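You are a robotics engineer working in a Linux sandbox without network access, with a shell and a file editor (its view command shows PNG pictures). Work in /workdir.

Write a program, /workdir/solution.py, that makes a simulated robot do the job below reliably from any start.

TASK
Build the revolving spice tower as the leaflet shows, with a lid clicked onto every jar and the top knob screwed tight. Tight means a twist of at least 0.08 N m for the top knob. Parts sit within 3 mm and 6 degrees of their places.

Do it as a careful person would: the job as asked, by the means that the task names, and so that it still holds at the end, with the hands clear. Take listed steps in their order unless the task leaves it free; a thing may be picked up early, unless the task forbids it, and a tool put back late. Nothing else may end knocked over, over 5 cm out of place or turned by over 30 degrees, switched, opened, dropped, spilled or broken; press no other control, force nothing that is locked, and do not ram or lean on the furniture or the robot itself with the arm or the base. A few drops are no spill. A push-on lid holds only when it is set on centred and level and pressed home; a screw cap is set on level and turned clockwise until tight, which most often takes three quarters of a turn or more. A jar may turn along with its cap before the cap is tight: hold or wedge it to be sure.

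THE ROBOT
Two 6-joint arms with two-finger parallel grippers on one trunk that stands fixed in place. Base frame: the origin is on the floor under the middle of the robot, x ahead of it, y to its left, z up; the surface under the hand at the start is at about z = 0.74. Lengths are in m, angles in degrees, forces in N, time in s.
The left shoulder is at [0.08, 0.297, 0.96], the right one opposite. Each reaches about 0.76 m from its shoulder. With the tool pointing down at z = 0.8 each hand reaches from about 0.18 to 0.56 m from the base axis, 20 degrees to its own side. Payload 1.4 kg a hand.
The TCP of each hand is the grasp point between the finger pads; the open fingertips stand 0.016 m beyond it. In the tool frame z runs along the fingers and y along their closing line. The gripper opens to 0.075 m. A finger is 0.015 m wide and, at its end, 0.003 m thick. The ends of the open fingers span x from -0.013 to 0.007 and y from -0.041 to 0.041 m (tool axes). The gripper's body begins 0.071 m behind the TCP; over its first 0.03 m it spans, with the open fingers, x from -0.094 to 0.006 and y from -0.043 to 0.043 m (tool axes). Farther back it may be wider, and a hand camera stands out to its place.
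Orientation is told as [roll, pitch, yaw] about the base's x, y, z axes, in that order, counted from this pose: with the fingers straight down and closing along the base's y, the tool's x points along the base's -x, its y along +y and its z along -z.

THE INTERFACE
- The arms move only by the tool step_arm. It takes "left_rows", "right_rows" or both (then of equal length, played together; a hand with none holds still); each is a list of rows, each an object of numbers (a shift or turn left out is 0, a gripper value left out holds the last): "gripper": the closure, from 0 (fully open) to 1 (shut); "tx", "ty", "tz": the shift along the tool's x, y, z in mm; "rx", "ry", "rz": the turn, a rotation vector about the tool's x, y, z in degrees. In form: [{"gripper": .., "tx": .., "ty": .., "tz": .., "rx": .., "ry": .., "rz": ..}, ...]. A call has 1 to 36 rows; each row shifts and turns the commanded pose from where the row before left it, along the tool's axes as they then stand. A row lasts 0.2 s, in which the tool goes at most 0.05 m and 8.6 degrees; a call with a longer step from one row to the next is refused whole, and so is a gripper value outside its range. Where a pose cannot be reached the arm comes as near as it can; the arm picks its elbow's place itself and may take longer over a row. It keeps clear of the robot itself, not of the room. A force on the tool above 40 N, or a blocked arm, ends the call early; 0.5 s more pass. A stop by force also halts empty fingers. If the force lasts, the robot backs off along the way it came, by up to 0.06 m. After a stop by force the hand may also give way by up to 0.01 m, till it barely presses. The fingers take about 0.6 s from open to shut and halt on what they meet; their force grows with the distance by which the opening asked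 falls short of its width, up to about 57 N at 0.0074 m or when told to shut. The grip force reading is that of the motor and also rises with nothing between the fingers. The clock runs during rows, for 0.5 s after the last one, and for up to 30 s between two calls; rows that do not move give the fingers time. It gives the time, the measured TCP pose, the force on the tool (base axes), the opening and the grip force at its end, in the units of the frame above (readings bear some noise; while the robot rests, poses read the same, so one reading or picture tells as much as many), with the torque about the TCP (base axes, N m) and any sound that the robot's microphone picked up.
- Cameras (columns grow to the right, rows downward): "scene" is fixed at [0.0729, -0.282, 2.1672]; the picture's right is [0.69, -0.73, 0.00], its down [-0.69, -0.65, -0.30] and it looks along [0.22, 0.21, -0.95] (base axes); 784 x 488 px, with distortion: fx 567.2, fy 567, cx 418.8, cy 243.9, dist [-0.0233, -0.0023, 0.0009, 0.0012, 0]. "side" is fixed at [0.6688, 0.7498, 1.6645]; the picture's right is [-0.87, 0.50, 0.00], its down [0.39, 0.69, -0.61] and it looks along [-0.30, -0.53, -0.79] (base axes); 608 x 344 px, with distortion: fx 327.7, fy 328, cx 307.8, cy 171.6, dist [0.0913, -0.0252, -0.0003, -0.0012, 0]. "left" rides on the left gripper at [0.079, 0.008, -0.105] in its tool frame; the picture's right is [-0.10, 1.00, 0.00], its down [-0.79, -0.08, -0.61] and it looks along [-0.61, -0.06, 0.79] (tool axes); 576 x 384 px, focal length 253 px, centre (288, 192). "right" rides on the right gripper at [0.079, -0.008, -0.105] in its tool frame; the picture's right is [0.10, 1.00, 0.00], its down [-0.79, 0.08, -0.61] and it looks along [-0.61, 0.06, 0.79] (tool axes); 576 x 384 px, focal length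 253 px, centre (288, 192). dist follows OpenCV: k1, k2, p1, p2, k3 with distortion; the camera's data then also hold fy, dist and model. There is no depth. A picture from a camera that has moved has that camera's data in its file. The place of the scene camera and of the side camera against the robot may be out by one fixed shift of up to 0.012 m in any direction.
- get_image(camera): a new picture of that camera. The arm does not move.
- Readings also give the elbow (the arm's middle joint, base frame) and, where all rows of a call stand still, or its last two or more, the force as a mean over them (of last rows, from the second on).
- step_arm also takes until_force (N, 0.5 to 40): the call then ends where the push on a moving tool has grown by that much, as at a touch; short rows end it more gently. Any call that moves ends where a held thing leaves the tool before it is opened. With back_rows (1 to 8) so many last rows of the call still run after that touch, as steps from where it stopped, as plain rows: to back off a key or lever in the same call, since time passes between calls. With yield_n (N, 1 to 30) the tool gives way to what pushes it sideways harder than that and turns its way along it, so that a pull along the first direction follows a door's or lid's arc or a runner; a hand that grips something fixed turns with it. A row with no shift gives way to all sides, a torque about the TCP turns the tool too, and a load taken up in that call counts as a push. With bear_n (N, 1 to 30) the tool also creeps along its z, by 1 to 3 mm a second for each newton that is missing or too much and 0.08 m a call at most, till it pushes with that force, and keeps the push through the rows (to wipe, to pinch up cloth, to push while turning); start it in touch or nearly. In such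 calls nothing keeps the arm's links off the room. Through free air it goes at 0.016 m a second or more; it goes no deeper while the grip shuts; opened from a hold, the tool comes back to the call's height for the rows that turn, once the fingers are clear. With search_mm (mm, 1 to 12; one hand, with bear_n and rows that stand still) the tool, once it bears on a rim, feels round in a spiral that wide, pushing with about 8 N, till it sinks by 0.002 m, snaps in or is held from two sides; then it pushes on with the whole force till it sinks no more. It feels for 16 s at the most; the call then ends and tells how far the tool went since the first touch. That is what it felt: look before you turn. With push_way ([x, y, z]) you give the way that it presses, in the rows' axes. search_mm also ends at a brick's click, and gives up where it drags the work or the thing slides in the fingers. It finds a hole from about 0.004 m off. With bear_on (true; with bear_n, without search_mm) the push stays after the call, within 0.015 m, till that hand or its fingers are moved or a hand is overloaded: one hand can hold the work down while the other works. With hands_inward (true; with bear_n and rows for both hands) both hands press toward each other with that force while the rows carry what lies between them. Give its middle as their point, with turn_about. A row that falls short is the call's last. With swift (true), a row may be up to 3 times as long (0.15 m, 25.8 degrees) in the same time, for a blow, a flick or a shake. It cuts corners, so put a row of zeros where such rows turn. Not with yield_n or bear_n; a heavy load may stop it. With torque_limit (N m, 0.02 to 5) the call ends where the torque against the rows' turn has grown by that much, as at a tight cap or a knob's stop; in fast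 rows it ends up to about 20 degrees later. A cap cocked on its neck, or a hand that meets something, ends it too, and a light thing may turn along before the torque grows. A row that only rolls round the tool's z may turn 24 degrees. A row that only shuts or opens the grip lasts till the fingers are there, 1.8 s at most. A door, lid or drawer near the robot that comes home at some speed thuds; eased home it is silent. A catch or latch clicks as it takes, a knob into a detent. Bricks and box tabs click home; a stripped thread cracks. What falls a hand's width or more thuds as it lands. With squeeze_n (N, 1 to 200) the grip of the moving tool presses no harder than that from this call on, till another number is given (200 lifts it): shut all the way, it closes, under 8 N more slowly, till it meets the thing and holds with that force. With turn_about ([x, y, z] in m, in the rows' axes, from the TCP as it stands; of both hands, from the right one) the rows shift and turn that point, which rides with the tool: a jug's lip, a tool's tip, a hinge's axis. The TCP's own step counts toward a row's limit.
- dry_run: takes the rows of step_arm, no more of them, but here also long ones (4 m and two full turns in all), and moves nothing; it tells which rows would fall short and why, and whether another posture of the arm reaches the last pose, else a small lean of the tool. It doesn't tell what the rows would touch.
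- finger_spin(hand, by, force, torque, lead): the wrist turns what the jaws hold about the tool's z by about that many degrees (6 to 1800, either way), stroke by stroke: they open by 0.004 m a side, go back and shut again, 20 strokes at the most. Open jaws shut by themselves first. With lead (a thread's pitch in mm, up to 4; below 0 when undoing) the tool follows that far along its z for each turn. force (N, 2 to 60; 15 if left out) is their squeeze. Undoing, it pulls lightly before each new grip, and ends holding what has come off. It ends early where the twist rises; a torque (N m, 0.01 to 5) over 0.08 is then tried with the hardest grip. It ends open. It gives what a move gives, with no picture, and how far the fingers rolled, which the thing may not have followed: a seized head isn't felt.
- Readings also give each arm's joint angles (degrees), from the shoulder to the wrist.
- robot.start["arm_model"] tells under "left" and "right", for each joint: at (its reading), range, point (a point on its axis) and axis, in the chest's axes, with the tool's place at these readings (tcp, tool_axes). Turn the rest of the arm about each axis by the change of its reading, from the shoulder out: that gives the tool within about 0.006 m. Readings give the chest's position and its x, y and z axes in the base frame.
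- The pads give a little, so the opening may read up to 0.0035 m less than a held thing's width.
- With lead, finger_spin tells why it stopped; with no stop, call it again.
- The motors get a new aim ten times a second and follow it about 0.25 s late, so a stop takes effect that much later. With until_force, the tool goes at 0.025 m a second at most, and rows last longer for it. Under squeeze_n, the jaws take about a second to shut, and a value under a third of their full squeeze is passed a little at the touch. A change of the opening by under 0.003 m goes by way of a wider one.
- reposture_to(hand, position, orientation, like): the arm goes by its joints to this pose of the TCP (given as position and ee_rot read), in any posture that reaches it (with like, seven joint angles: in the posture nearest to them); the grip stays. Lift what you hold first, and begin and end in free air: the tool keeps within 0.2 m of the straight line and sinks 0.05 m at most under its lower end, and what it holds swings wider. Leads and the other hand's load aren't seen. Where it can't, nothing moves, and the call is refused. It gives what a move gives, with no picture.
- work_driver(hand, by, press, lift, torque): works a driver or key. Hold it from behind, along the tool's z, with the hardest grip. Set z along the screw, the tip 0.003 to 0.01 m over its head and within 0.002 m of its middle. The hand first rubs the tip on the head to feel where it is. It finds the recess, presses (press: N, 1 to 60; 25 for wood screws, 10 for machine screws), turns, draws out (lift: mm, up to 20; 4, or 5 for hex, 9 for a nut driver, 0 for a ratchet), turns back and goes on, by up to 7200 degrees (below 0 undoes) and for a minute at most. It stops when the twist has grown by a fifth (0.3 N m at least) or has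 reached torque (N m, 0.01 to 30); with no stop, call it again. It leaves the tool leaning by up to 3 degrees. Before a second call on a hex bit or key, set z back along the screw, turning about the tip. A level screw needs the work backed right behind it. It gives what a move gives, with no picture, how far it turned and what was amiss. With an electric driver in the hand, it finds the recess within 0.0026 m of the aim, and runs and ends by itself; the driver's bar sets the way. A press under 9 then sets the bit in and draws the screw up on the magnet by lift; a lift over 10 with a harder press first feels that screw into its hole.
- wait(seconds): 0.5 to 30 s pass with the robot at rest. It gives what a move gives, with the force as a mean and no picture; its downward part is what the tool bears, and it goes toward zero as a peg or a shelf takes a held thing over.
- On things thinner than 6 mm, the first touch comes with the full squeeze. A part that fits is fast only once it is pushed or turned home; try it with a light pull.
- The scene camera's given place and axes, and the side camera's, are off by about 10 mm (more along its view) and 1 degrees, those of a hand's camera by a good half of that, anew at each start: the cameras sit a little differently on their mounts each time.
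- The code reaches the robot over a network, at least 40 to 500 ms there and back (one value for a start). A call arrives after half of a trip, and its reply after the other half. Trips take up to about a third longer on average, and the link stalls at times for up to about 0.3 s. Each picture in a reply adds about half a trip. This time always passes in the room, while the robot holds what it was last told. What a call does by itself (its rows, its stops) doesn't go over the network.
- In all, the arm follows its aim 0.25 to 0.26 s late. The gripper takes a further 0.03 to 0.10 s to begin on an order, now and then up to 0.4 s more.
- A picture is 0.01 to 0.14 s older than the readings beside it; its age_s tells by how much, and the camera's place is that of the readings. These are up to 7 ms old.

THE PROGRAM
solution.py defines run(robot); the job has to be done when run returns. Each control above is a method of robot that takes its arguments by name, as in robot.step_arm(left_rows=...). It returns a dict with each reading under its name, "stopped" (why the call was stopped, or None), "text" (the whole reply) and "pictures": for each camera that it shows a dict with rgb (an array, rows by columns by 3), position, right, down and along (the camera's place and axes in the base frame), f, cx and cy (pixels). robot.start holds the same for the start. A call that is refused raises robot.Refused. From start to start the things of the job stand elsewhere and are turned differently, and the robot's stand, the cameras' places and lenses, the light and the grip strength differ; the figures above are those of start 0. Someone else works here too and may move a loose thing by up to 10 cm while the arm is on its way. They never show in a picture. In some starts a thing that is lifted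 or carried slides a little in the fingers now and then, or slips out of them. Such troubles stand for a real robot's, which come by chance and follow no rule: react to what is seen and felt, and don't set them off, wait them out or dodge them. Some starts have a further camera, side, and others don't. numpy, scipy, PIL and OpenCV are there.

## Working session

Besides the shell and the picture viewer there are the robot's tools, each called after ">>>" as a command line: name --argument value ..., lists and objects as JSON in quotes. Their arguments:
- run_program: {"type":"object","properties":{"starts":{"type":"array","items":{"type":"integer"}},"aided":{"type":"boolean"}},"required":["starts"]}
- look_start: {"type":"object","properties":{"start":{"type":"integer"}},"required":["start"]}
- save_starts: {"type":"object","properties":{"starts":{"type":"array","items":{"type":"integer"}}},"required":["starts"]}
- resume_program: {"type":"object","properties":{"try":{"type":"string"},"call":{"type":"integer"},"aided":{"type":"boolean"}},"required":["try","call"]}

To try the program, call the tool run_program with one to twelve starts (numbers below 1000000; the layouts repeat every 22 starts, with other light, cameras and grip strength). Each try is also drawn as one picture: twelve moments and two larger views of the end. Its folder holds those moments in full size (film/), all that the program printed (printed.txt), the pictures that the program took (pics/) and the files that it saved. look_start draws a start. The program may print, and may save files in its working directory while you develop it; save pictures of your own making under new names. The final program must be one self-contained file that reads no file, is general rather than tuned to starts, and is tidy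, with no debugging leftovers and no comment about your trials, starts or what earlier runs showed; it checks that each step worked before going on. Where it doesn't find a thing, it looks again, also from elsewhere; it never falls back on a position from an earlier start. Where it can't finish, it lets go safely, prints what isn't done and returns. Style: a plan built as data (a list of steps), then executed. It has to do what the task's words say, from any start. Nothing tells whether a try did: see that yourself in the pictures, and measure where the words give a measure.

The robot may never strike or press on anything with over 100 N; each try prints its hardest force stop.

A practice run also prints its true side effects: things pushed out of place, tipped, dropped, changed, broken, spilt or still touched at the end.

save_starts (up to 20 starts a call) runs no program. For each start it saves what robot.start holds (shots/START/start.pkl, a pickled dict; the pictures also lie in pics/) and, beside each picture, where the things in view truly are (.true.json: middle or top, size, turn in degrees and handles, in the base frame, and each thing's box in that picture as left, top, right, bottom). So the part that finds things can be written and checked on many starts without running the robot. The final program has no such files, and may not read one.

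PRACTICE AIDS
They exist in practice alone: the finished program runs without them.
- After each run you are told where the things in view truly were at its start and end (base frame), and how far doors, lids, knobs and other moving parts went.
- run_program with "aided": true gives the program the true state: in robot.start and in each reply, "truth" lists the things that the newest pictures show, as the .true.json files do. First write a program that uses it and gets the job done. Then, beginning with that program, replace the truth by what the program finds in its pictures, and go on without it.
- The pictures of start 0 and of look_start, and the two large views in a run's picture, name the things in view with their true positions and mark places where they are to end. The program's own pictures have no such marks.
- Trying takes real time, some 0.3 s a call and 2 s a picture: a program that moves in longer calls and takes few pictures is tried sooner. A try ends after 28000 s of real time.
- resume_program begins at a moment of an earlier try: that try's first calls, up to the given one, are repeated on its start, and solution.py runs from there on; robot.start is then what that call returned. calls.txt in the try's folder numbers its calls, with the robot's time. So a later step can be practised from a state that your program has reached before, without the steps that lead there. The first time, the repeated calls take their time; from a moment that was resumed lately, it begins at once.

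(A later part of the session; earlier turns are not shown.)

```bash
cd /workdir; cat src/job.py src/handling.py
```

```text
# ---------------------------------------------------------------- fitting parts together

HOOK_TILT, HOOK_AHEAD = math.radians(12), 0.006
FIRST_TURN = math.radians(25)
TIGHT, MOMENT_DOUBT = 0.08, 0.12


class Fitting:
    """A held part above its seat. Places are told from the seat: ahead of the hand, to its left, and up."""

    def __init__(self, tower, arm, way):
        self.tower, self.bench, self.arm, self.part = tower, tower.bench, arm, arm.held
        self.seat, stop = berth(tower, arm, self.part, way, present_grasp(arm), False)
        self.reach, self.clear = stop.reach(), way[-1][0][2]
        if self.reach is None:
            put_aside(self.bench, arm)
            raise Trouble(f"the {self.part.shape.name} cannot be built in as it is held")
        self.frame = inverse(tower.foot.T) @ self.reach.place
        self.bench.go(arm, arm.joints(self.reach.above))
        self.bench.link.sounds.clear()
        self.look()

    def look(self):
        view = self.bench.see_held(self.arm)
        if np.linalg.norm(difference(present_grasp(self.arm)[0].T, self.reach.grasp.T) * (1, 1, 1, 0.06, 0.06, 0.06)) > 0.006:
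            raise Trouble(f"the {self.part.shape.name} has slid in the fingers")
        self.tower.confirm(view)
        SNAP(view, [self.tower.foot, *self.tower.riders, self.part], "above " + self.part.shape.name)

    def tool(self, ahead=0.0, up=0.0, tilt=0.0, spin=0.0):
        change = pose(rot_z(spin) @ rot_y(-tilt), (ahead, 0, up))
        return self.tower.foot.T @ self.frame @ change @ present_grasp(self.arm)[0].T

    @property
    def axes(self):
        return (self.tower.foot.T @ self.frame)[:3, :3]

    @property
    def point(self):
        return apply(self.arm.T, self.arm.hold[:3, 3])

    @property
    def place(self):
        return apply(inverse(self.tower.foot.T @ self.frame), self.point)

    def withdraw(self):
        self.arm.bear()
        self.arm.feel(self.arm.T, shifted(self.arm.T, UP * max(self.clear - self.place[2], 0)), 0.005)

    def attempts(self, *offsets):
        """How far ahead to aim at each attempt; between two of them the part is lifted and looked at."""
        for count, offset in enumerate(offsets):
            if count:
                self.withdraw()
                self.look()
            yield offset * MM
        raise Trouble(f"the {self.part.shape.name} does not go into its place")

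    def hook(self, offset, depth, tilt):
        """Dips the tilted part's low edge behind the rim, draws it back till it catches and so centres, and
        rights it. Tells how far it has then sunk below the rim.
        """
        arm, ahead = self.arm, HOOK_AHEAD + offset
        arm.glide(self.tool(ahead, depth + 0.022, tilt))
        slope = arm.rates(self.point)[2] @ arm.swinging(self.point, self.axes[:, 0])
        arm.descend(self.tool(ahead, depth + 0.001 + slope * HOOK_AHEAD, tilt), (0.004, 0.0025), arm.hold[:3, 3])
        log = [round(slope, 2), ((self.place - UP * depth) * 1e3).round(1)]
        for _ in range(2):
            arm.bear(arm.swinging(self.point, self.axes @ ((offset - 0.008, 0, 0) - self.place)), 5)
            log.append(((self.place - UP * depth) * 1e3).round(1))
            if self.place[0] < offset + 0.001:
                break
        if abs(self.place[0] - offset + 0.001) > 0.0052:
            DEBUG("hook", *log, "no catch")
            return 0
        righted = self.tool(self.place[0] / 2, depth - 0.006)
        arm.follow(arm.line(arm.T, righted, 0.002), arm.swinging(self.point, -0.005 * self.axes[:, 0]))
        DEBUG("hook", *log, "->", ((self.place - UP * depth) * 1e3).round(1))
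        return (depth - self.place[2]) * (np.linalg.norm(self.place[:2]) < 0.007)

    def finish(self, felt):
        """Lets go, and looks that the part has stayed in its place."""
        arm, part = self.arm, self.part
        part.fast = part.shape in JARS and self.bench.link.clicked
        try:
            let_go(self.reach)
        finally:
            self.tower.add(part, self.seat)
        view = self.bench.look(arm)
        if self.reach.above[2, 3] > arm.T[2, 3] + 0.02:
            arm.glide(self.reach.above, 0.012)
        self.tower.see(view)
        self.tower.check(part, view, felt or part.fast)


def insert(fitting):
    """Stands a jar in its pocket."""
    arm = fitting.arm
    for offset in fitting.attempts(0, 0, -2, 2, 0):
        if fitting.hook(offset, POCKET_DEPTH, HOOK_TILT) > 0.0005:
            arm.feel(arm.T, shifted(arm.T, -UP * min(fitting.place[2] + 0.001, 0.009)), 0.0012, 0.0007)
            DEBUG("down", (fitting.place * 1e3).round(1))
            if fitting.place[2] < 0.0055:
                return


def set_on(fitting):
    """Sets a lid on its jar and presses it down."""
    for offset in fitting.attempts(-0.5, -2.5, 1.5, -4.5):
        if fitting.hook(offset, LID_DEPTH, -HOOK_TILT) > 0.0025 or fitting.bench.link.clicked:
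            fitting.arm.press(fitting.point, (5, 10))
            return


def press_home(tower, lid):
    """Presses with the fingertips on the middle of a lid that has not clicked yet."""
    bench = tower.bench
    reach = touch(bench, lid, [Stop(arm, bench.space(lid), pose(None, lid.top), touches(), straight_up(lid.shape),
                                    0.6 * (arm is not bench.out)) for arm in bench.arms.values()])
    reach.arm.press(lid.top, (4, 10, 15, 20))
    lid.fast = bench.link.clicked
    reach.arm.glide(reach.above)
    if not lid.fast:
        raise Trouble(f"the {lid.shape.name} has not clicked")


def thread(fitting):
    """Slips a part over the rod and slides it down to its seat."""
    arm, seat = fitting.arm, fitting.seat[2, 3]
    top, step = ROD_TOP - seat, ROD_SHOULDER - seat
    for offset in fitting.attempts(-1.5, -2, 0, -4, 2.5, -6.5):
        arm.descend(fitting.tool(offset, top + 0.004), (0.002, 0.003), arm.hold[:3, 3])
        arm.feel(fitting.tool(offset, top + 0.004), fitting.tool(offset, step + 0.002), 0.003)
        log = [((fitting.place - UP * step) * 1e3).round(1)]
        for sway in (0.001, 0.0013, 0.0016, 0.002):
            ahead, left, up = fitting.place
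            if not step - 0.009 < up < top - 0.002 or math.hypot(ahead - offset, left) > 0.0045:
                break
            arm.feel(fitting.tool(offset, up), fitting.tool(offset, up - 0.01), 0.0008, sway)
            log.append(((fitting.place - UP * step) * 1e3).round(1))
        DEBUG("stud", *log)
        ahead, left, up = fitting.place
        if up < step - 0.006 and math.hypot(ahead - offset, left) < 0.0045:
            break
    arm.fingers(0, 5)
    with contextlib.suppress(Trouble):
        for _ in range(10):
            arm.feel(fitting.tool(ahead / 2, up), fitting.tool(ahead / 2, max(up - 0.04, -0.002)), 0.004, 0.0008)
            before, up = up, fitting.place[2]
            if not 0.003 < up < before - 0.001:
                break
    DEBUG("slid", _, (fitting.place * 1e3).round(1))


def start_thread(fitting):
    """Sets the knob on the stud and gives it a first turn, till a light pull tells that the thread has caught."""
    arm, top = fitting.arm, ROD_TOP - ROD_SHOULDER
    for offset in fitting.attempts(2, 4, 0, 6, -2):
        arm.descend(fitting.tool(offset, top + 0.003), (0.0015, 0.003), arm.hold[:3, 3])
        for sink, sway in ((0.005, 0.001), (0.004, 0.0015), (0.004, 0.002)):
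            up = fitting.place[2]
            arm.feel(fitting.tool(offset, up), fitting.tool(offset, up - sink), 0.0004, sway)
        arm.bear()
        ahead, _, up = fitting.place
        arm.follow(arm.line(fitting.tool(ahead, up), fitting.tool(ahead, up, spin=-FIRST_TURN), 0.005), down=2)
        for force in (0, 2, 3):
            arm.bear(arm.pushing(fitting.point, UP * force), 3)
        DEBUG("knob", offset * 1e3, round(up * 1e3, 1), (fitting.place * 1e3).round(1))
        if fitting.place[2] < min(top + 0.002, up + 0.004):
            return


def knob_stroke(tower, knob):
    """The reach for as long a clockwise stroke on the knob as an arm can make."""
    place, options = shifted(knob.T, UP * 0.002), [grasp for grasp in grasps(KNOB) if grasp.cost < 1]
    bench, stops = tower.bench, []
    for arm, half in itertools.product(bench.arms.values(), np.radians([30, 45, 60])):
        turns = [pose(rot_z(angle)) for angle in np.linspace(half, -half, 5)]
        way = [(0, T) for T in turns] + [(UP * 0.04, turns[-1])]
        stops.append(Stop(arm, bench.space(knob, tower.foot), place, options, way, 0.6 * (arm is not bench.out) - 4 * half))
    if (reach := easiest(stops)) is None:
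        raise Trouble("no arm can turn the top knob")
    return reach


def tighten(tower, knob):
    """Turns the knob down stroke by stroke, with a grip so light that it slips before the foot turns along.

    Each stroke begins with a short twist in a firm grip, which tells whether the knob is tight by now.
    """
    bench, reach = tower.bench, knob_stroke(tower, knob)
    arm, expected = reach.arm, knob.place
    bench.go(arm, arm.joints(reach.above))
    arm.fingers(reach.gap)
    tower.confirm(bench.look(arm))
    first, *_, last, above = (shifted(T, knob.place - expected) for T in reach.poses)
    sweep = difference(first, last)[5]
    path = [arm.joints(turned(first, knob.place, -UP * angle)) for angle in np.linspace(0, sweep, round(sweep / 0.09))]

    def twist():
        """The least that the knob can have resisted a short twist with; where in doubt, a firmer grip tries again."""
        arm.follow(path[:2], down=3)
        if 0 < arm.moment[2] - MOMENT_DOUBT <= TIGHT:
            DEBUG("twist?", arm.moment[2])
            arm.fingers(0, 30)
            arm.follow(path[1:3], down=3)
        DEBUG("twist", arm.moment[2])
        return arm.moment[2] - MOMENT_DOUBT

    arm.glide(last)
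    for _ in range(round(8 * math.tau / sweep)):
        arm.follow(path[::-1])
        arm.fingers(0, 18)
        gripped = abs(arm.gap - reach.grasp.width) < 0.003
        knob.fast = gripped and twist() > TIGHT
        if gripped and not knob.fast:
            arm.fingers(0, 4)
            arm.follow(path[2:], down=1.5)
        arm.bear()
        arm.fingers(reach.gap)
        if knob.fast or not gripped:
            break
    arm.glide(shifted(arm.T, (above - last)[:3, 3]))
    TRUTH(bench, "foot")
    if not knob.fast:
        tower.check(knob, bench.look(arm), True)
        raise Trouble("the top knob is not tight")


def over_rod(shape):
    return [(0, np.eye(4)), (UP * (ROD_TOP + 0.022 - ROD_SEATS[shape]), np.eye(4))]


def over_rim(depth, tilt):
    return [(0, np.eye(4)), (UP * depth, pose(rot_y(-tilt), (HOOK_AHEAD, 0, 0))), (UP * (depth + 0.035), pose(rot_y(-tilt)))]


# ---------------------------------------------------------------- the job

# A step builds in every part of one shape: fit brings a held part along its way to its seat, fasten makes it
# fast, and first is done before a part is fetched.
Step = collections.namedtuple("Step", "text shape way fit fasten first", defaults=[None, None])

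PLAN = [
    Step("slide the large carousel onto the rod", LARGE_CAROUSEL, over_rod(LARGE_CAROUSEL), thread),
    Step("stand the large jars in it", LARGE_JAR, over_rim(POCKET_DEPTH, HOOK_TILT), insert),
    Step("click the red lids on", LARGE_LID, over_rim(LID_DEPTH, -HOOK_TILT), set_on, press_home),
    Step("slide the spacer tube onto the rod", SPACER, over_rod(SPACER), thread, first=gather_lids),
    Step("slide the small carousel onto the rod", SMALL_CAROUSEL, over_rod(SMALL_CAROUSEL), thread),
    Step("stand the small jars in it", SMALL_JAR, over_rim(POCKET_DEPTH, HOOK_TILT), insert),
    Step("click the yellow lids on", SMALL_LID, over_rim(LID_DEPTH, -HOOK_TILT), set_on, press_home),
    Step("screw the top knob tight", KNOB, [(0, pose(rot_z(-FIRST_TURN))), *over_rod(KNOB)], start_thread, tighten),
]
PATIENCE = 5


def done(tower, step):
    return sum(part.fast or not step.fasten for part in tower.built(step.shape)) == step.shape.count


def advance(tower, step):
    """Builds in one more part of a step, or makes one fast."""
    bench = tower.bench
    if not bench.parts:
        return bench.survey()
    if not tower.built(FOOT):
        return tower.found()
    SAVE(bench, "p%02d" % len(tower.built()) + "_" * os.path.exists("p%02d.pkl" % len(tower.built())))
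    for part in tower.built(step.shape):
        if step.fasten and not part.fast:
            return step.fasten(tower, part)
    if step.first and not bench.holder:
        step.first(bench)
    fitting = Fitting(tower, bench.holder or fetch(tower, step.shape, step.way), step.way)
    try:
        step.fit(fitting)
    except Trouble:
        if holds(fitting.arm) and not bench.link.clicked:
            fitting.withdraw()
            raise
        DEBUG("TROUBLE in fit", traceback.format_exc().splitlines()[-1])
        return fitting.finish(False)
    return fitting.finish(True)


def recover(bench, afresh):
    """Gives up a part that has left the fingers and, to begin afresh, puts down one that has not."""
    arm = bench.holder
    if arm and not holds(arm):
        arm.held.T = arm.T @ arm.hold
        lose(bench, arm)
    elif arm and afresh:
        put_aside(bench, arm)


def execute(tower, step):
    """Works at a step till it is done, or till too many attempts have failed."""
    failures, in_a_row = 0, 0
    while not done(tower, step):
        try:
            recover(tower.bench, in_a_row % 3 == 2)
            advance(tower, step)
            in_a_row = 0
        except (Trouble, ValueError) as trouble:
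            DEBUG("TROUBLE", trouble, [f.name for f in traceback.extract_tb(trouble.__traceback__)][2:])
            failures, in_a_row = failures + 1, in_a_row + 1
            if in_a_row > PATIENCE or failures > 3 * PATIENCE:
                raise Trouble(trouble) from None


def stand_down(bench):
    """Puts down whatever is held and takes the hands clear of the work."""
    for _ in range(3):
        with contextlib.suppress(Trouble):
            recover(bench, True)
            bench.park()
            return


def run(robot):
    bench = Bench(robot)
    tower = Tower(bench)
    RESUME(bench)
    try:
        for step in PLAN:
            execute(tower, step)
    except Trouble as trouble:
        print(f"Stopped, since {trouble}.")
    finally:
        stand_down(bench)
    left = [step.text for step in PLAN if not done(tower, step)]
    print("Not done: " + "; ".join(left) + "." if left else "The spice tower is built.")

# ---------------------------------------------------------------- taking parts up and putting them down

WEIGHTS = {LARGE_CAROUSEL: 0.7, SMALL_CAROUSEL: 0.6, LARGE_JAR: 0.4, SMALL_JAR: 0.3}
FAR = 0.715


def pick(bench, part, reach):
    """Takes a part up, after a look that it is still there."""
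    arm, expected = reach.arm, part.T
    bench.go(arm, arm.joints(reach.above))
    arm.fingers(reach.gap)
    bench.see_loose(arm, part)
    T = part.T @ inverse(expected) @ reach.T
    arm.descend(T, (0.003, 0.002))
    if LEAN(T) > 56: SNAP(bench.look(arm), [part], 'far')
    arm.hold = inverse(arm.T) @ part.T
    arm.hold[1, 3] = (inverse(T) @ part.T)[1, 3]
    arm.fingers(0)
    arm.held, arm.width = part, reach.grasp.width
    DEBUG("grip", arm.gap * 1e3, arm.width * 1e3)
    if not holds(arm):
        SNAP(bench.look(arm), [part], 'missed')
        arm.mishaps.append(T)
        arm.fingers(reach.gap)
        arm.glide(reach.above)
        lose(bench, arm)
        raise Trouble(f"the fingers missed the {part.shape.name}")
    arm.lag.carry(WEIGHTS.get(part.shape, 0.1))
    arm.glide(reach.above)
    bench.see_held(arm)


def holds(arm):
    return -0.0055 < arm.gap - arm.width < 0.004


def lose(bench, arm):
    bench.forget(arm.held)
    arm.held = None
    arm.lag.carry(0)


def let_go(reach):
    """Opens the fingers without a jerk and draws them off upward."""
    arm = reach.arm
    arm.held.T, arm.held = arm.T @ arm.hold, None
    arm.lag.carry(0)
    with contextlib.suppress(Trouble):
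        arm.bear()
    arm.fingers(reach.gap)
    arm.glide(shifted(arm.T, np.minimum((reach.above - reach.T)[:3, 3], 0.058)), 0.01)


def present_grasp(arm):
    return [Grasp(headed(inverse(arm.hold)), arm.width)]


def put_down(bench, reach):
    """Rests the held part on the bench."""
    arm, part = reach.arm, reach.arm.held
    bench.go(arm, arm.joints(reach.above))
    bench.see_held(arm)
    T = reach.place @ present_grasp(arm)[0].T
    arm.descend(shifted(T, UP * 0.004), (0.005, 0.004))
    arm.feel(arm.T, shifted(T, -UP * 0.0015), 0.002)
    let_go(reach)
    shift = (part.middle - Part(part.shape, reach.place).middle) * (1, 1, 0)
    spin = upright(inverse(reach.place) @ part.T)[:3, :3]
    part.T = shifted(reach.place @ pose(spin), shift)
    bench.see_loose(arm, part)


def resting_poses(bench, part, lying):
    """Poses in which a part may wait on the bench: standing and, if asked, on its side."""
    spots, shape = bench.free_spots(part, 14), part.shape
    poses = [pose(None, spot) for spot in spots]
    if lying:
        turns = [rot_z(angle) @ rot_y(math.pi / 2) for angle in np.radians(np.arange(0, 360, 30))]
        poses += [pose(R, spot + UP * shape.radius - R[:, 2] * shape.height / 2) for spot in spots[:8] for R in turns]
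    return poses


def put_aside(bench, arm):
    """Rests the held part wherever that is easiest."""
    part = arm.held
    for lying in (False, True):
        if reach := easiest([Stop(arm, bench.space(part), place, present_grasp(arm), straight_up(part.shape))
                             for place in resting_poses(bench, part, lying)]):
            return put_down(bench, reach)
    raise Trouble(f"there is no place to put the {part.shape.name} down")


def berth(tower, arm, part, way, options, may_turn):
    """The seat on the tower that is next for a part, as the carousel will stand by then, and the stop there."""
    seat, turn = tower.nearest_seat(part.shape, arm)
    foot = tower.foot.T @ pose(rot_z(turn * may_turn))
    space = Space(tower.bench.site, [other for other in tower.bench.loose() if other is not part]
                  + [Part(other.shape, foot @ other.seat) for other in tower.built()])
    flat = np.array([[grasp.T[2, 2] > -0.58] for grasp in options])
    extra = 0 if part.shape in ROD_SEATS else 3 * SPIN_ANGLES ** 2 + 1.0 * bool(turn * may_turn) + 4 * flat
    return seat, Stop(arm, space, foot @ seat, options, way, extra)


def plan_carries(bench, part, T, goal, with_rests):
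    space, up, options = bench.space(part), straight_up(part.shape), grasps(part.shape)
    by_pocket = np.array([abs(grasp.T[0, 3]) > 0.03 for grasp in options])
    off_pocket = np.where(np.outer(by_pocket, np.abs(np.sin(2 * SPIN_ANGLES)) > 0.01), np.inf, 0)
    overhang = np.array([[apply(grasp.T, PAD)[2] - part.shape.height / 2] for grasp in options]) * math.hypot(*T[:2, 2])
    places = resting_poses(bench, part, part.axis[2] < 0.7) if with_rests else []
    stops = [[Stop(arm, space, T, options, up, off_pocket + (overhang / 0.012) ** 2),
              *(Stop(arm, space, place, options, up, 1.0 - place[2, 2]) for place in places),
              goal(arm, part, options)] for arm in bench.arms.values()]
    return cheapest_carries(list(zip(*stops)))


def lay_ready(bench, shape, goal):
    """Moves a part of this shape about till one carry brings it to a goal; gives it, and the reach that takes it.

    goal makes the last stop for an arm, a part and its grasps.
    """
    for _ in range(10):
        if (bench.traces and bench.missing()) or not bench.loose(shape):
            bench.search()
        if not bench.loose(shape):
            raise Trouble(f"a {shape.name} is not to be seen")
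        for part in bench.loose(shape):
            bench.site.settle(part)
        for with_rests in (False, True):
            plans = [(*plan, part, T) for part in bench.loose(shape) for T in part.readings()
                     if (plan := plan_carries(bench, part, T, goal, with_rests))]
            if plans and min(plan[0] for plan in plans) < 7.5:
                break
        if not plans:
            draw_near(bench, bench.loose(shape)[0])
            continue
        cost, carries, part, part.T = min(plans, key=lambda plan: plan[0] + 0.5 * (plan[1][0][0].arm is not bench.out))
        DEBUG("plan", shape.name, part.place, part.axis, cost, [(a.arm.hand, LEAN(a.grasp.T), LEAN(a.T), LEAN(b.T)) for a, b in carries])
        take, put = carries[0]
        if len(carries) == 1:
            return part, take
        pick(bench, part, take)
        put_down(bench, put)
    raise Trouble(f"no {shape.name} can be brought into a hand")


def fetch(tower, shape, way):
    """Gets a part into a hand that can build it in, and turns its seat toward that hand."""
    def goal(arm, part, options):
        return berth(tower, arm, part, way, options, True)[1]

    for _ in range(6):
        part, take = lay_ready(tower.bench, shape, goal)
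        if not (turn := tower.nearest_seat(shape, take.arm)[1]):
            pick(tower.bench, part, take)
            return take.arm
        tower.revolve(turn)
    raise Trouble("the carousel does not turn")


def touch(bench, part, stops):
    """Brings the shut fingers down at the easiest of these stops on a part."""
    if (reach := easiest(stops)) is None:
        raise Trouble(f"the {part.shape.name} is out of reach")
    DEBUG("touch", part.shape.name, reach.arm.hand, np.degrees(reach.arm.joints(reach.T)).round(), (apply(reach.T, (0, 0, .016)) - part.top) @ rot_z(bearing(reach.arm.hand, part.place)) * 1e3, math.degrees(math.acos(-reach.T[2, 2])), (reach.poses[1] - reach.T)[:3, 3] * 1e3)
    bench.go(reach.arm, reach.arm.joints(reach.above))
    reach.arm.fingers(0)
    reach.arm.descend(shifted(reach.T, UP * 0.002), (0.003, 0.003))
    return reach


def shoves(bench, arm, part):
    """The stops for strokes that bring a part before an arm's shoulder and nearer, without running into anything."""
    options = hooks(part.shape, apply(arm.hold, part_balls(arm.held.shape)[:, :3]) if arm.held else FINGERTIPS)
    space, mat, radius, still = bench.space(part, arm.held), bench.site.mat, part.shape.radius, np.eye(4)
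    slant, free, stops = np.array([[hook.cost] for hook in options]), True, []

    def remoteness(places):
        return np.linalg.norm((places - shoulder(arm.hand)) * (1, 1.5, 0), axis=-1)

    for length in (0.01, 0.02, 0.035, 0.05, 0.065):
        stroke = pose(None, (-length, 0, 0))
        ends = part.middle + (SPINS @ stroke)[:, :3, 3]
        free &= np.array([space.room(np.array([[*end, radius]])) > 0 for end in ends])
        free &= (mat.depth(ends) < 0.002 - radius) | (mat.depth(part.middle) > -0.8 * radius)
        gain = (remoteness(part.middle) - remoteness(ends)) * free
        way = [(0, still), (0, stroke), (UP * 0.03, stroke), (UP * 0.03, still)]
        stops.append(Stop(arm, space, pose(None, part.top), options, way,
                          slant + np.where(gain > 0.002, -3 * np.log(gain.clip(MM)), np.inf)))
    return stops


def take_rake(bench, arm):
    """Takes the spacer tube by its end, in line with the fingers, to reach farther with it."""
    def goal(taker, tube, options):
        unfit = [[taker is not arm or grasp.T[2, 2] > -0.97 or grasp.T[2, 3] < 0.055] for grasp in options]
        aloft = pose(None, shoulder(taker.hand) + (0.33, 0, -0.07))
        return Stop(taker, Space(bench.site, []), aloft, options, straight_up(tube.shape), np.where(unfit, np.inf, 0))

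    pick(bench, *lay_ready(bench, SPACER, goal))


def draw_near(bench, part):
    """Shoves a part that lies too far off toward the robot, and looks where it has got to."""
    arm = bench.arms["left" if part.place[1] > 0 else "right"]
    if part.shape in JARS and bench.loose(SPACER) and not easiest(shoves(bench, arm, part)):
        take_rake(bench, arm)
    start, end, clear, _ = touch(bench, part, shoves(bench, arm, part)).poses
    arm.mishaps.append(start)
    bench.forget(part)
    TRUTH(bench, "lid", near=part.place)
    arm.follow([arm.joints(start)] * 3, down=2)
    SNAP(bench.look(arm), [part], "drag")
    arm.follow(arm.line(start, end, 0.003), down=2)
    SNAP(bench.look(arm), [part], "drag")
    arm.bear()
    arm.glide(clear)
    TRUTH(bench, "lid", near=part.place)
    if arm.held:
        put_aside(bench, arm)
    bench.search()


def gather_lids(bench):
    """Draws far yellow lids near while the spacer tube is still free to rake them with."""
    shoulders = [apply(arm.calibration.seat(*arm.calibration.values), shoulder(hand)) for hand, arm in bench.arms.items()]
    for _ in range(4):
        far = [lid for lid in bench.loose(SMALL_LID) if np.linalg.norm((lid.place - shoulders)[:, :2], axis=1).min() > FAR]
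        if far:
            draw_near(bench, far[0])
```

```bash
cd /workdir; cat src/bench.py src/tower.py; cat dev/dbg.py dev/main.py
```

```text
# ---------------------------------------------------------------- the bench and what lies on it

# Places to look at: ahead of the mat's middle, to the arm's own side, and the turn of the view in degrees.
SURVEY = ((-0.18, 0.46, 20), (0.02, 0.48, -20), (0.2, 0.38, 10), (0.12, 0.18, -20),
          (-0.02, 0.25, 25), (-0.19, 0.27, -20), (-0.19, 0.06, 15), (0.02, 0.0, 0))
TOWER_ROOM = Shape("room for the tower", "brown", 0, [(0, 0, 130, 0, 0, 180)])


def sight_axes(arm, ray, steepness=1.0):
    """Axes of which x and y cross a line of sight, y as the fingers close; a small steepness lays x flatter."""
    closing = arm.T[:3, 1]
    depth = unit(np.cross(np.cross(closing, ray) * (1, 1, steepness), closing))
    return np.c_[np.cross(closing, depth), closing, depth]


class Bench:
    """The two arms, and what they know of the things before them."""

    def __init__(self, robot):
        self.link = Link(robot)
        self.arms = {hand: Arm(self.link, hand) for hand in SIDE}
        self.parts, self.traces = [], []
        self.site = self.overhead = self.out = None

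    def space(self, *without):
        return Space(self.site, [part for part in self.parts if part not in without])

    def loose(self, shape=None):
        held = [arm.held for arm in self.arms.values()]
        return [part for part in self.parts if part.seat is None and part not in held and shape in (None, part.shape)]

    @property
    def holder(self):
        return next((arm for arm in self.arms.values() if arm.held), None)

    def lack(self, shape):
        return shape.count - sum(part.shape is shape for part in self.parts)

    def missing(self):
        return [shape for shape in SHAPES for _ in range(self.lack(shape))]

    def forget(self, part):
        """Gives a part up as lost, and notes where to look for it first."""
        DEBUG("FORGET", part.shape.name, part.place)
        self.parts.remove(part)
        self.traces.append(part.place)

    @staticmethod
    def rest(arm):
        side = SIDE[arm.hand]
        return solve_joints(arm.hand, tool_pose((0.12, 0.56 * side, 1.0), math.radians(75) * side, math.radians(10)))

    def go(self, arm, q, space=None):
        """Takes an arm, with what it holds, to these joint angles; the other one makes way first."""
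        if self.out not in (None, arm):
            self.park()
        self.out = arm
        arm.travel((space or self.space(arm.held)).route(arm, q, laden_balls(arm)))

    def park(self, space=None):
        if self.out:
            self.go(self.out, self.rest(self.out), space)
            self.out.synchronise()
            self.out = None

    def look(self, arm):
        view = arm.look()
        arm.calibration.cover_hand(view, arm.gap + 0.008 * bool(arm.held))
        if arm.held:
            arm.held.T = arm.T @ arm.hold
        return view

    def look_down(self):
        picture = self.link.picture("scene")
        view = View("scene", picture, wood_gains([np.float32(picture["rgb"])]))
        view.T = (self.overhead or view).T
        return view

    def tour(self, arm, space, sights):
        """The hand's views of these places, each given with the turn from which it is seen."""
        views = []
        for place, turn in sights:
            if (q := viewpoint(arm, space, place, math.radians(turn) * SIDE[arm.hand])) is not None:
                self.go(arm, q, space)
                views.append(arm.look())
        return views

    @staticmethod
    def round_trip(arm, mat):
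        return [(apply(mat.T, (ahead, aside * SIDE[arm.hand], 0)), turn) for ahead, aside, turn in SURVEY]

    def survey(self):
        """Looks the bench over from both hands, calibrates the arms on what they see and finds the parts."""
        for arm in self.arms.values():
            arm.follow(np.linspace(arm.q, self.rest(arm), 20)[1:])
            arm.synchronise(0.02)
        overhead = self.look_down()
        mat = find_mat(overhead)
        if mat is None:
            raise Trouble("the mat is not to be seen")
        space, views = Space(Site(overhead, mat), [Part(TOWER_ROOM, mat.T)]), [overhead]
        for arm in self.arms.values():
            own = self.tour(arm, space, self.round_trip(arm, mat))
            self.park(space)
            arm.gains = wood_gains([view.image for view in own])
            arm.calibration.fit_mount(own)
            for view in own:
                view.image *= arm.gains
                view.T = arm.calibration.tool(view.q, view.drive) @ arm.calibration.mount
                arm.calibration.cover_hand(view, FULL_GAP)
            views += own
        survey = Survey(views, {hand: arm.calibration for hand, arm in self.arms.items()}, mat)
        survey.begin(overhead)
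        self.site, self.overhead = Site(overhead, mat), overhead
        for view in views:
            self.site.cover_leaflet(view)
        self.parts = find_parts(self.site, views, self.missing())
        S = survey.polish({part: self.site.slack(part) for part in self.parts}, (4, 3, 2.5))
        DEBUG("survey", len(views), len(self.parts), np.median(np.abs(np.concatenate([s.misses()[0] for s in S]))))

    def search(self, *doubted):
        """Looks for the missing parts, and for more of the doubted shapes: where they last were, or else all over."""
        views, traces, self.traces = [], self.traces, []
        for arm in sorted(self.arms.values(), key=lambda arm: arm is not self.out):
            sights = [(np.r_[place[:2] + shift, MAT_Z], turn) for place in traces if place[1] * SIDE[arm.hand] > 0
                      for shift, turn in (((0.03, 0), 30), ((-0.07, 0), 0), ((0.03, 0), -30))]
            if sights or not traces:
                arm.fingers(FULL_GAP)
                for view in self.tour(arm, self.space(), sights or self.round_trip(arm, self.site.mat)):
                    arm.calibration.cover_hand(view, FULL_GAP)
                    views.append(view)
        self.park()
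        views.append(self.look_down())
        for view in views:
            self.site.cover_leaflet(view)
        KEEP(self, views)
        for part in self.loose():
            near = [view for view in best_views(views, part.middle) if np.linalg.norm(view.eye - part.middle) < 0.45]
            if len(near) > 1 and match(part, near, self.parts, level_shifts(0.003, MM)).max() < FAINT:
                DEBUG("not confirmed", part.shape.name, part.place)
                self.parts.remove(part)
        found = find_parts(self.site, views, [*self.missing(), *doubted], self.parts)
        self.parts += found
        DEBUG("search", len(views), [(p.shape.name, p.place.round(3).tolist(), p.axis.round(2).tolist()) for p in found], [s.name for s in self.missing()])

    def see_loose(self, arm, part):
        """Corrects a part's place by a close view, or gives the part up where the view does not show it."""
        view, expected = self.look(arm), part.T
        DUMP(self, "loose", view, part=self.parts.index(part))
        axes = sight_axes(arm, part.middle - view.eye, 0.15)
        line = np.arange(-7, 8) * MM
        slide_to_match(part, [view], self.parts, grid(line, line, [0]) @ axes.T)
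        if len(part.shape.pockets) or abs(part.axis[2]) < 0.7:
            fit_pose(part, [view], self.parts, (0.001, 0.001, FIRM, FIRM, FIRM, 0.05))
        score = fit_pose(part, [view], self.parts, (0.002, 0.002, FIRM, FIRM, FIRM, FIRM), frame=pose(axes, part.place))
        DEBUG("hover", part.shape.name, score, (difference(part.T, expected)[:3] @ level_axes(arm.T) * 1e3).round(1))
        if score < 0.55: SNAP(view, [part], "hover")
        if score < FAINT:
            part.T = expected
            self.forget(part)
            raise Trouble(f"the {part.shape.name} is no longer where it was")

    def see_held(self, arm):
        """Measures how the held part sits in the fingers; it may have slid or swung between them.

        In the hand's shade it has no telling colour or glints, and only a tall part's sides tell how far off it is.
        """
        view, part = self.look(arm), Part(copy.copy(arm.held.shape), arm.held.T)
        DUMP(self, "held", view)
        part.shape.painted, part.shape.glints, tall = 0, (), part.shape.height > 0.04
        axes, pads, others = sight_axes(arm, part.middle - view.eye), apply(arm.T, PAD), self.space(arm.held).parts
        slides, guesses = grid(np.arange(-14, 14.1, 0.7), [0], np.arange(-12, 13, 2)) * MM, []
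        doubt = np.abs(slides) @ (8, 0, 10 if tall else 40) + (np.abs(slides) > 0.0041) @ (0.1, 0, 0.15)
        for swing in np.radians(np.arange(-60, 61, 3)):
            T = turned(part.T, pads, axes[:, 1] * swing)
            scores = match(Part(part.shape, T), [view], others, slides @ axes.T) - doubt
            guesses.append((scores.max() - 0.25 * bool(swing) - 0.12 * abs(swing), 0.02 if swing else 0.0015,
                            shifted(T, axes @ slides[scores.argmax()])))
        _, play, part.T = max(guesses, key=lambda guess: guess[0])
        slack = (0.001, 0.0005, 0.001 if tall else 0.0001, 0.003, play, 0.003)
        score = fit_pose(part, [view], others, slack, frame=pose(axes, pads))
        DEBUG("held", score, (d := difference(part.T, arm.held.T).reshape(2, 3) @ level_axes(arm.T) * [[1e3], [57.3]]).ravel().round(1)[[0, 2, 4]], ERR(self, part, arm))
        if np.abs(d).max() > 3 or score < .4: SNAP(view, [part], "slid")
        arm.held.T, arm.hold = part.T, inverse(arm.T) @ part.T
        return view

    def free_spots(self, part, count):
        """Level places, well apart, where there is most room to put a part down."""
        mat, space = self.site.mat, self.space(part)
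        spots = apply(mat.T, grid(np.arange(-0.27, 0.13, 0.02), np.arange(-0.5, 0.51, 0.02), [0]))
        spots[:, 2] = self.site.ground(spots)
        size = max(part.shape.radius, part.shape.height / 2)
        spots = spots[(np.abs(mat.depth(spots)) > size + 0.02) & (self.site.inside_table(spots) > size + 0.05)]
        room = np.min([np.linalg.norm((spots - middle)[:, :2], axis=1) - min(extent, 0.08)
                       for middle, extent in zip(space.middles, space.sizes)], 0) - size
        liking = np.minimum(room, 0.07) + 0.01 * (spots[:, 2] == MAT_Z) - 0.03 * np.hypot(spots[:, 0] - 0.4, spots[:, 1] / 2)
        chosen = []
        for spot in spots[room > 0.012][np.argsort(-liking[room > 0.012])]:
            if len(chosen) < count and all(np.linalg.norm(spot - other) > 0.07 for other in chosen):
                chosen.append(spot)
        return chosen

# ---------------------------------------------------------------- the tower

POCKET_FLOOR, POCKET_DEPTH, LID_DEPTH = 0.004, 0.011, 0.0075
ROD_SHOULDER, ROD_TOP = 0.168, 0.178
ROD_SEATS = {LARGE_CAROUSEL: 0.018, SPACER: 0.048, SMALL_CAROUSEL: 0.103, KNOB: ROD_SHOULDER}
JARS = {LARGE_LID: LARGE_JAR, SMALL_LID: SMALL_JAR}


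class Tower:
    """What is built so far, taken as one body that turns with its top carousel."""

    def __init__(self, bench):
        self.bench, self.confirmed = bench, False

    def built(self, *shapes):
        return [part for part in self.bench.parts if part.seat is not None and (not shapes or part.shape in shapes)]

    @property
    def foot(self):
        return self.built(FOOT)[0]

    @property
    def tier(self):
        return max(self.built(FOOT, LARGE_CAROUSEL, SMALL_CAROUSEL), key=lambda part: part.seat[2, 3])

    @property
    def riders(self):
        """The jars and lids of the top carousel."""
        floor = self.tier.seat[2, 3]
        return [part for part in self.built(*JARS, *JARS.values()) if part.seat[2, 3] > floor]

    def found(self):
        """Takes the foot, where it stands, for the tower's first part."""
        if self.bench.missing():
            self.bench.search()
        if not self.bench.loose(FOOT):
            raise Trouble("the foot is not to be seen")
        self.bench.loose(FOOT)[0].seat = np.eye(4)

    def stand(self, T):
        for part in self.built():
            part.T = T @ part.seat

    def add(self, part, seat):
        """Books a part as built in; a carousel keeps the turn that it has."""
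        spin = upright(inverse(self.foot.T) @ part.T)[:3, :3] if len(part.shape.pockets) else seat[:3, :3]
        part.seat = pose(spin, seat[:3, 3])
        self.stand(self.foot.T)
        self.confirmed = False

    def free_seats(self, shape):
        """The poses on the foot where such a part is still wanted; off the rod, x points to the rod."""
        if shape in ROD_SEATS:
            return [pose(None, UP * ROD_SEATS[shape])]
        if shape in JARS:
            seats = [shifted(jar.seat, UP * (jar.shape.height - LID_DEPTH)) for jar in self.built(JARS[shape])]
        else:
            seats = [self.tier.seat @ pose(rot_z(math.atan2(-y, -x)), (x, y, POCKET_FLOOR))
                     for x, y in self.tier.shape.pockets[:, :2]]
        return [seat for seat in seats if all(np.abs(seat - part.seat)[:3, 3].max() > 0.01 for part in self.built(shape))]

    def angle(self, place, arm):
        """The angle about the rod from where an arm's shoulder is to a place."""
        x, y, _ = place - self.foot.place
        return wrapped(math.atan2(-y, -x) - bearing(arm.hand, self.foot.place))

    def nearest_seat(self, shape, arm):
        """The free seat that faces an arm most, and the turn of the carousel that it still needs, if any."""
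        turn, seat = min(((-self.angle(apply(self.foot.T, seat[:3, 3]), arm), seat) for seat in self.free_seats(shape)),
                         key=lambda option: abs(option[0]))
        return seat, turn if self.riders and shape not in ROD_SEATS and abs(turn) > math.radians(20) else 0.0

    def likeness(self, view, parts, shifts=np.zeros((1, 3))):
        weights = [math.sqrt(len(open_edges(view, part, self.bench.parts)[0])) + 1e-6 for part in parts]
        return np.average([match(part, [view], self.bench.parts, shifts) for part in parts], 0, weights)

    def see(self, view, span=0.009, swing=12):
        """Corrects the tower's place and turn by a view, if that shows it plainly, and tells whether it does.

        It is sought within span metres and swing degrees; the bare rod tells only how far aside it stands.
        """
        DUMP(self.bench, "tower", view)
        foot, before, others = self.foot, self.foot.T, self.bench.parts
        borne = [part for part in (self.tier, *self.riders) if part is not foot]
        broad = sum((np.hypot(*(apply(part.seat, open_edges(view, part, others)[0])[:, :2].T)) > 0.02).sum()
                    for part in (foot, *borne)) > 60
        turning = broad and bool(borne)
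        axes = rot_z(math.atan2(*(foot.place - view.eye)[1::-1]))
        shifts = np.unique(level_shifts(span, max(0.0015, span / 40)) * (broad, 1, 1), axis=0) @ axes.T
        level = pose(upright(foot.T)[:3, :3], (*self.tier.place[:2], self.bench.site.ground(foot.place)))
        guesses = []
        for turn in np.radians(np.arange(-swing, swing + 1, 4) if turning else [0]):
            self.stand(level @ pose(rot_z(turn)))
            scores = self.likeness(view, [foot, *borne], shifts) - 0.03 * np.linalg.norm(shifts, axis=1) / span
            guesses.append((scores.max() - 0.05 * abs(turn), shifted(foot.T, shifts[scores.argmax()])))
        self.stand(max(guesses, key=lambda guess: guess[0])[1])
        slack = (0.003, 0.003, 0.001, 0.003, 0.003, 0.1 if turning else FIRM) if broad else (FIRM, 0.003, 0.001, FIRM, FIRM, FIRM)
        fit_pose(foot, [view], others, slack, (5, 4, 3, 2.5), pose(axes, self.tier.place), borne)
        self.stand(foot.T)
        score = self.likeness(view, [foot, *borne])[0]
        DEBUG("tower" if broad else "rod", score, (difference(foot.T, before).reshape(2, 3) @ axes * [[1e3], [57.3]]).ravel().round(1)[[0, 1, 2, 5]])
        if score < .45: SNAP(view, [foot, *borne], "tower")
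        if score < FAINT:
            self.stand(before)
        return score >= FAINT

    def confirm(self, view):
        """Makes sure of the tower's place by a view or, failing that, from overhead with the arms out of the way."""
        if not self.see(view) and not self.confirmed:
            self.bench.park()
            view = self.bench.look_down()
            self.see(view, 0.12, 0)
            self.see(view, swing=44)
            self.confirmed = True
            raise Trouble("the tower did not show where it was")

    def check(self, part, view, felt):
        """Gives up a part that does not show in its seat, unless it was felt there and turns up nowhere else."""
        bench, rises = self.bench, range(-2, 10 if part.shape is KNOB else 5)
        score = match(part, [view], bench.parts, grid([-1, 0, 1], [-1, 0, 1], rises) * MM).max()
        DEBUG("placed", part.shape.name, score, felt)
        SNAP(view, [part], "placed " + part.shape.name)
        if score > (FAINT if felt else PLAIN):
            return
        if felt:
            bench.traces.append(part.place)
            bench.search(part.shape)
            if bench.lack(part.shape) >= 0:
                return
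        bench.forget(part)
        raise Trouble(f"the {part.shape.name} has not stayed in its place")

    def sweep(self, arm, turn, extra):
        """The stop for shut fingertips that lead the top carousel round by its plate, between two pockets."""
        tier, back = self.tier, pose(None, (-0.025, 0, 0.04))
        tips = [Grasp(shifted(tip.T, (0.011 - tier.shape.radius, 0, POCKET_FLOOR)))
                for tip in touches() if abs(tip.T[2, 1]) < 0.01 and tip.T[0, 2] > 0.45]
        turns = [pose(rot_z(angle)) for angle in np.linspace(0, turn, 3 + int(abs(turn) / 0.1))]
        return Stop(arm, self.bench.space(tier, *self.riders), tier.T, tips, [(0, T) for T in (back, *turns, turns[-1] @ back)],
                    np.where(np.abs(np.cos(2 * SPIN_ANGLES)) > 0.01, np.inf, extra))

    def revolve(self, turn):
        """Turns the top carousel by this angle, or by as much of it as one sweep can."""
        bench = self.bench
        swings = {float(np.clip(turn, -limit, limit)) for limit in np.radians([110, 60, 35])}
        reach = easiest([self.sweep(arm, swing, 0.6 * (arm is not bench.out) - 2 * abs(swing))
                         for arm in bench.arms.values() for swing in swings])
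        if reach is None:
            raise Trouble("no arm can turn the carousel")
        arm, (above, *poses, clear) = reach.arm, reach.poses
        DEBUG("revolve", arm.hand, math.degrees(turn), math.degrees(difference(poses[-1], poses[0])[5]), LEAN(above))
        bench.go(arm, arm.joints(above))
        arm.fingers(FULL_GAP)
        before = self.foot.T
        self.confirm(bench.look(arm))
        arm.fingers(0)
        poses = [shifted(T, self.foot.place - before[:3, 3]) for T in poses]
        arm.glide(poses[0], 0.005)
        arm.follow([arm.joints(T) for T in (poses[0], *poses)], down=2)
        DEBUG("swept", (difference(arm.T, poses[-1])[:3] @ level_axes(arm.T) * 1e3).round(1))
        arm.bear()
        self.stand(poses[-1] @ inverse(poses[0]) @ self.foot.T)
        arm.glide(clear)
        arm.fingers(FULL_GAP)
        self.see(bench.look(arm), swing=32)

import pickle, os, time, traceback
from PIL import Image
np.set_printoptions(precision=2, suppress=True, linewidth=200)
_B = []; CAP = [2700]
def DEBUG(*a):
    with open('log.txt', 'a') as f: print('%.0f' % _B[0].link.reply['t'] if _B else '', *[round(float(x),3) if isinstance(x,(float,np.floating)) else x for x in a], file=f)
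def SAVE(bench, name, quiet=False, **more):
    st = dict(arms={h: dict(values=a.calibration.values, mount=a.calibration.mount, gains=a.gains, aim=a.aim, way=a.way, lag=a.lag.__dict__, command=a.command, width=a.width, hold=a.hold, held=bench.parts.index(a.held) if a.held else None) for h, a in bench.arms.items()},
              parts=[(p.shape.name, {k:v for k,v in p.__dict__.items() if k!='shape'}) for p in bench.parts], mat=bench.site.mat.T, site={k: v for k, v in bench.site.__dict__.items() if k != 'mat' and not (quiet and k == 'floor')},
              out=bench.out.hand if bench.out else None, overhead=bench.overhead.T, t=bench.link.reply['t'], q=[a.q for a in bench.arms.values()], n=bench.link.robot.n, traces=bench.traces, **more)
    pickle.dump(st, open(name + '.pkl', 'wb')); quiet or DEBUG('=== saved', name, 'call', bench.link.robot.n)
def LOAD(bench, st):
    bench.site = Site.__new__(Site); bench.site.__dict__.update(st['site']); bench.site.mat = Mat(st['mat'])
    bench.parts = []; bench.traces = st.get('traces', [])
    for n, d in st['parts']:
        p = Part([s for s in SHAPES if s.name == n][0], None); p.__dict__.update(d); bench.parts.append(p)
    for h, d in st['arms'].items():
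        a = bench.arms[h]; a.calibration.values, a.calibration.mount = d['values'], d['mount']
        a.gains, a.aim, a.way, a.hold, a.width = d['gains'], d['aim'], d['way'], d['hold'], d.get('width'); a.held = None if d['held'] is None else bench.parts[d['held']]
        a.lag.__dict__.update(d.get('lag', {})); a.command = d.get('command', chain(h, a.aim)[0])
    bench.out = bench.arms.get(st['out']); bench.overhead = View.__new__(View); bench.overhead.T = st['overhead']
def KEEP(bench, views):
    SAVE(bench, 'search%04.0f' % bench.link.reply['t'], views=[{**v.__dict__, 'image': v.image.astype(np.float16), 'free': v.free > .5} for v in views])
def LAG(arm, before):
    with open('lag.pkl', 'ab') as f: pickle.dump((arm.hand, before, arm.q, arm.aim, arm.way, arm.held.shape.name if arm.held else None, arm.lag.values.copy()), f)
def LEAN(T):
    z = T[:3, 2] @ level_axes(T); return round(math.degrees(math.atan2(z[0], -z[2])))
class Counter:
    def __init__(self, robot): self.r = robot; self.n = 0; self.start = robot.start; self.Refused = robot.Refused; self.truth=None
    def __getattr__(self, k):
        def f(**kw):
            self.n += 1; r = getattr(self.r, k)(**kw)
            if r.get('t', 0) > CAP[0]: raise KeyError('time cap')
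            self.truth = r.get('truth', self.truth)
            extra = {k: v for k, v in r.items() if k not in self.known and not k.startswith(('left', 'right', 'chest'))}
            if extra: DEBUG('EXTRA', extra)
            if k!='get_image' and not r['text'].startswith('t:'): DEBUG('TEXT', r['text'].split('\nt:')[0][:200])
            return r
        return f
    known = {'stops so far', 'taken', 'stopped', 'text', 't', 'truth', 'pictures'}
def TRUTH(bench, *names, near=None):
    bench.link.picture('scene')
    for t in bench.link.robot.truth or []:
        if any(n in t['name'] for n in names) and (near is None or np.linalg.norm(np.array(t['centre'][:2]) - near[:2]) < .1): DEBUG('  truth', t['name'], t['centre'], t['yaw'], t['tilt'], t['foot_top_z'])
def SNAP(view, parts, name):
    o = cv2.resize(view.image.clip(0, 255).astype(np.uint8), None, fx=2, fy=2, interpolation=cv2.INTER_CUBIC)
    for p in parts:
        for w in view.project(apply(p.T, outline(p.shape, p.T, view, 4)[0])):
            w = np.clip(w * 2 + .5, -9999, 9999); cv2.circle(o, (int(w[0] * 16), int(w[1] * 16)), 12, (0, 255, 0), -1, cv2.LINE_AA, 4)
    Image.fromarray(o).save('s%04.0f_%s.jpg' % (_B[0].link.reply['t'], name.replace(' ', '_')), quality=88)
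def DUMP(bench, kind, view, **more):
    if not DUMPING: return
    v = {**view.__dict__, 'image': cv2.imencode('.png', (view.image * .7).clip(0, 255).round().astype(np.uint8))[1], 'free': cv2.imencode('.png', (view.free > .5).astype(np.uint8))[1]}
    SAVE(bench, 'd%04.0f_%s' % (bench.link.reply['t'], kind), quiet=True, view=v, truth=bench.link.robot.truth, tool=bench.arms[view.camera].T if view.camera in bench.arms else None, **more)
DUMPING = True
def ERR(bench, part, arm):
    ts = [t for t in bench.link.robot.truth or [] if np.linalg.norm(np.array(t['centre']) - part.middle) < .02]
    if not ts: return ''
    t = min(ts, key=lambda t: np.linalg.norm(np.array(t['centre']) - part.middle))
    return 'err %s %.0f/%.0f' % (((np.array(t['centre']) - part.middle) @ level_axes(arm.T) * 1e3).round(), t['tilt'], math.degrees(math.acos(min(part.axis[2], 1))))

def RESUME(b):
    import glob
    _B.append(b);t=b.link.reply['t']
    if t>1:
        for f in sorted(glob.glob('/workdir/runs/*/p*.pkl'),reverse=True):
            st=pickle.load(open(f,'rb'))
            if 'q' in st and abs(st['t']-t)<40 and np.abs(np.array(st['q'])-[a.q for a in b.arms.values()]).max()<.004: break
        else: raise ValueError('no state')
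        LOAD(b,st);b.link.robot.n=st['n'];DEBUG('resumed',f,st['t'])
_run=run
def run(robot):
    if robot.start['t']>1: robot.start.setdefault('pictures',{}).update({h:robot.get_image(camera=h)['pictures'][h] for h in SIDE})
    try: _run(Counter(robot));DEBUG('END')
    except BaseException: DEBUG(traceback.format_exc())
```

```bash
cd /workdir; cat dev/lg.sh; grep -n "TROUBLE\|=== saved" runs/025_start146/log.txt | cut -c1-200; echo; grep -n "TROUBLE\|=== saved" runs/025_start150/log.txt | cut -c1-200
```

```text
# usage: lg.sh run [grep -E pattern]
sed -E 's/\[ +/[/g;s/ +\]/]/g;s/ +/ /g;s/, /,/g;s/-0\.0\b/0/g;s/\.0\b//g;s/([0-9])\. /\1 /g;s/([0-9])\.\]/\1]/g' /workdir/runs/$1/log.txt | grep -E "${2:-.}"
2:73 === saved p01 call 41
15:153 === saved p02 call 67
28:181 === saved p03 call 85
46:234 === saved p04 call 113
64:284 === saved p05 call 141
90:393 === saved p06 call 197
104:423 === saved p07 call 216
124:477 === saved p08 call 246
152:570 === saved p09 call 295
174:671 === saved search0671 call 349
181:712 === saved search0712 call 371
188:752 === saved search0752 call 393
216:851 === saved p10 call 447
226:879 TROUBLE the tower did not show where it was ['__init__', 'look', 'confirm']
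227:879 === saved p10_ call 459
235:926 === saved p11 call 479
239:930 TROUBLE the small carousel is no longer where it was ['fetch', 'pick', 'see_loose']
240:930 === saved p11_ call 482
241:946 === saved search0946 call 492
255:986 === saved p12 call 513
268:1016 === saved p13 call 531
291:1078 === saved p14 call 567
309:1135 === saved p15 call 597
317:1165 TROUBLE something is in the way of the right hand ['fetch', 'lay_ready', 'put_down', 'descend']
318:1165 === saved p15_ call 611
326:1208 === saved search1208 call 633
328:1208 === saved p16 call 633
342:1240 === saved p17 call 652
361:1295 === saved p18 call 683
381:1348 === saved p19 call 713
404:1432 === saved search1432 call 762
406:1432 === saved p20 call 762
414:1454 TROUBLE the yellow lid has not clicked ['press_home']
415:1454 === saved p20_ call 771
422:1468 TROUBLE the yellow lid has not clicked ['press_home']
423:1468 === saved p20_ call 780
430:1481 TROUBLE the yellow lid has not clicked ['press_home']
431:1481 === saved p20_ call 789
438:1494 TROUBLE the yellow lid has not clicked ['press_home']
439:1494 === saved p20_ call 798
446:1507 TROUBLE the yellow lid has not clicked ['press_home']
447:1507 === saved p20_ call 807
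454:1520 TROUBLE the yellow lid has not clicked ['press_home']

2:68 === saved p01 call 41
15:138 === saved p02 call 67
28:177 === saved p03 call 87
41:230 === saved p04 call 110
59:293 === saved p05 call 140
77:348 === saved p06 call 168
99:417 TROUBLE the red lid does not go into its place ['set_on', 'attempts']
100:417 === saved p06_ call 207
117:472 TROUBLE the red lid does not go into its place ['set_on', 'attempts']
121:483 === saved p06_ call 247
143:548 TROUBLE the red lid does not go into its place ['set_on', 'attempts']
144:548 === saved p06_ call 285
161:602 TROUBLE the red lid does not go into its place ['set_on', 'attempts']
162:602 === saved p06_ call 316
179:655 TROUBLE the red lid does not go into its place ['set_on', 'attempts']
183:665 === saved p06_ call 355
198:706 === saved p07 call 378
220:777 TROUBLE the red lid does not go into its place ['set_on', 'attempts']
221:777 === saved p07_ call 417
238:830 TROUBLE the red lid does not go into its place ['set_on', 'attempts']
242:846 === saved p07_ call 457
269:930 TROUBLE the red lid does not go into its place ['set_on', 'attempts']
270:930 === saved p07_ call 505
287:985 TROUBLE the red lid does not go into its place ['set_on', 'attempts']
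288:985 === saved p07_ call 537
305:1038 TROUBLE the red lid does not go into its place ['set_on', 'attempts']
309:1050 === saved p07_ call 576
331:1113 TROUBLE the red lid does not go into its place ['set_on', 'attempts']
```

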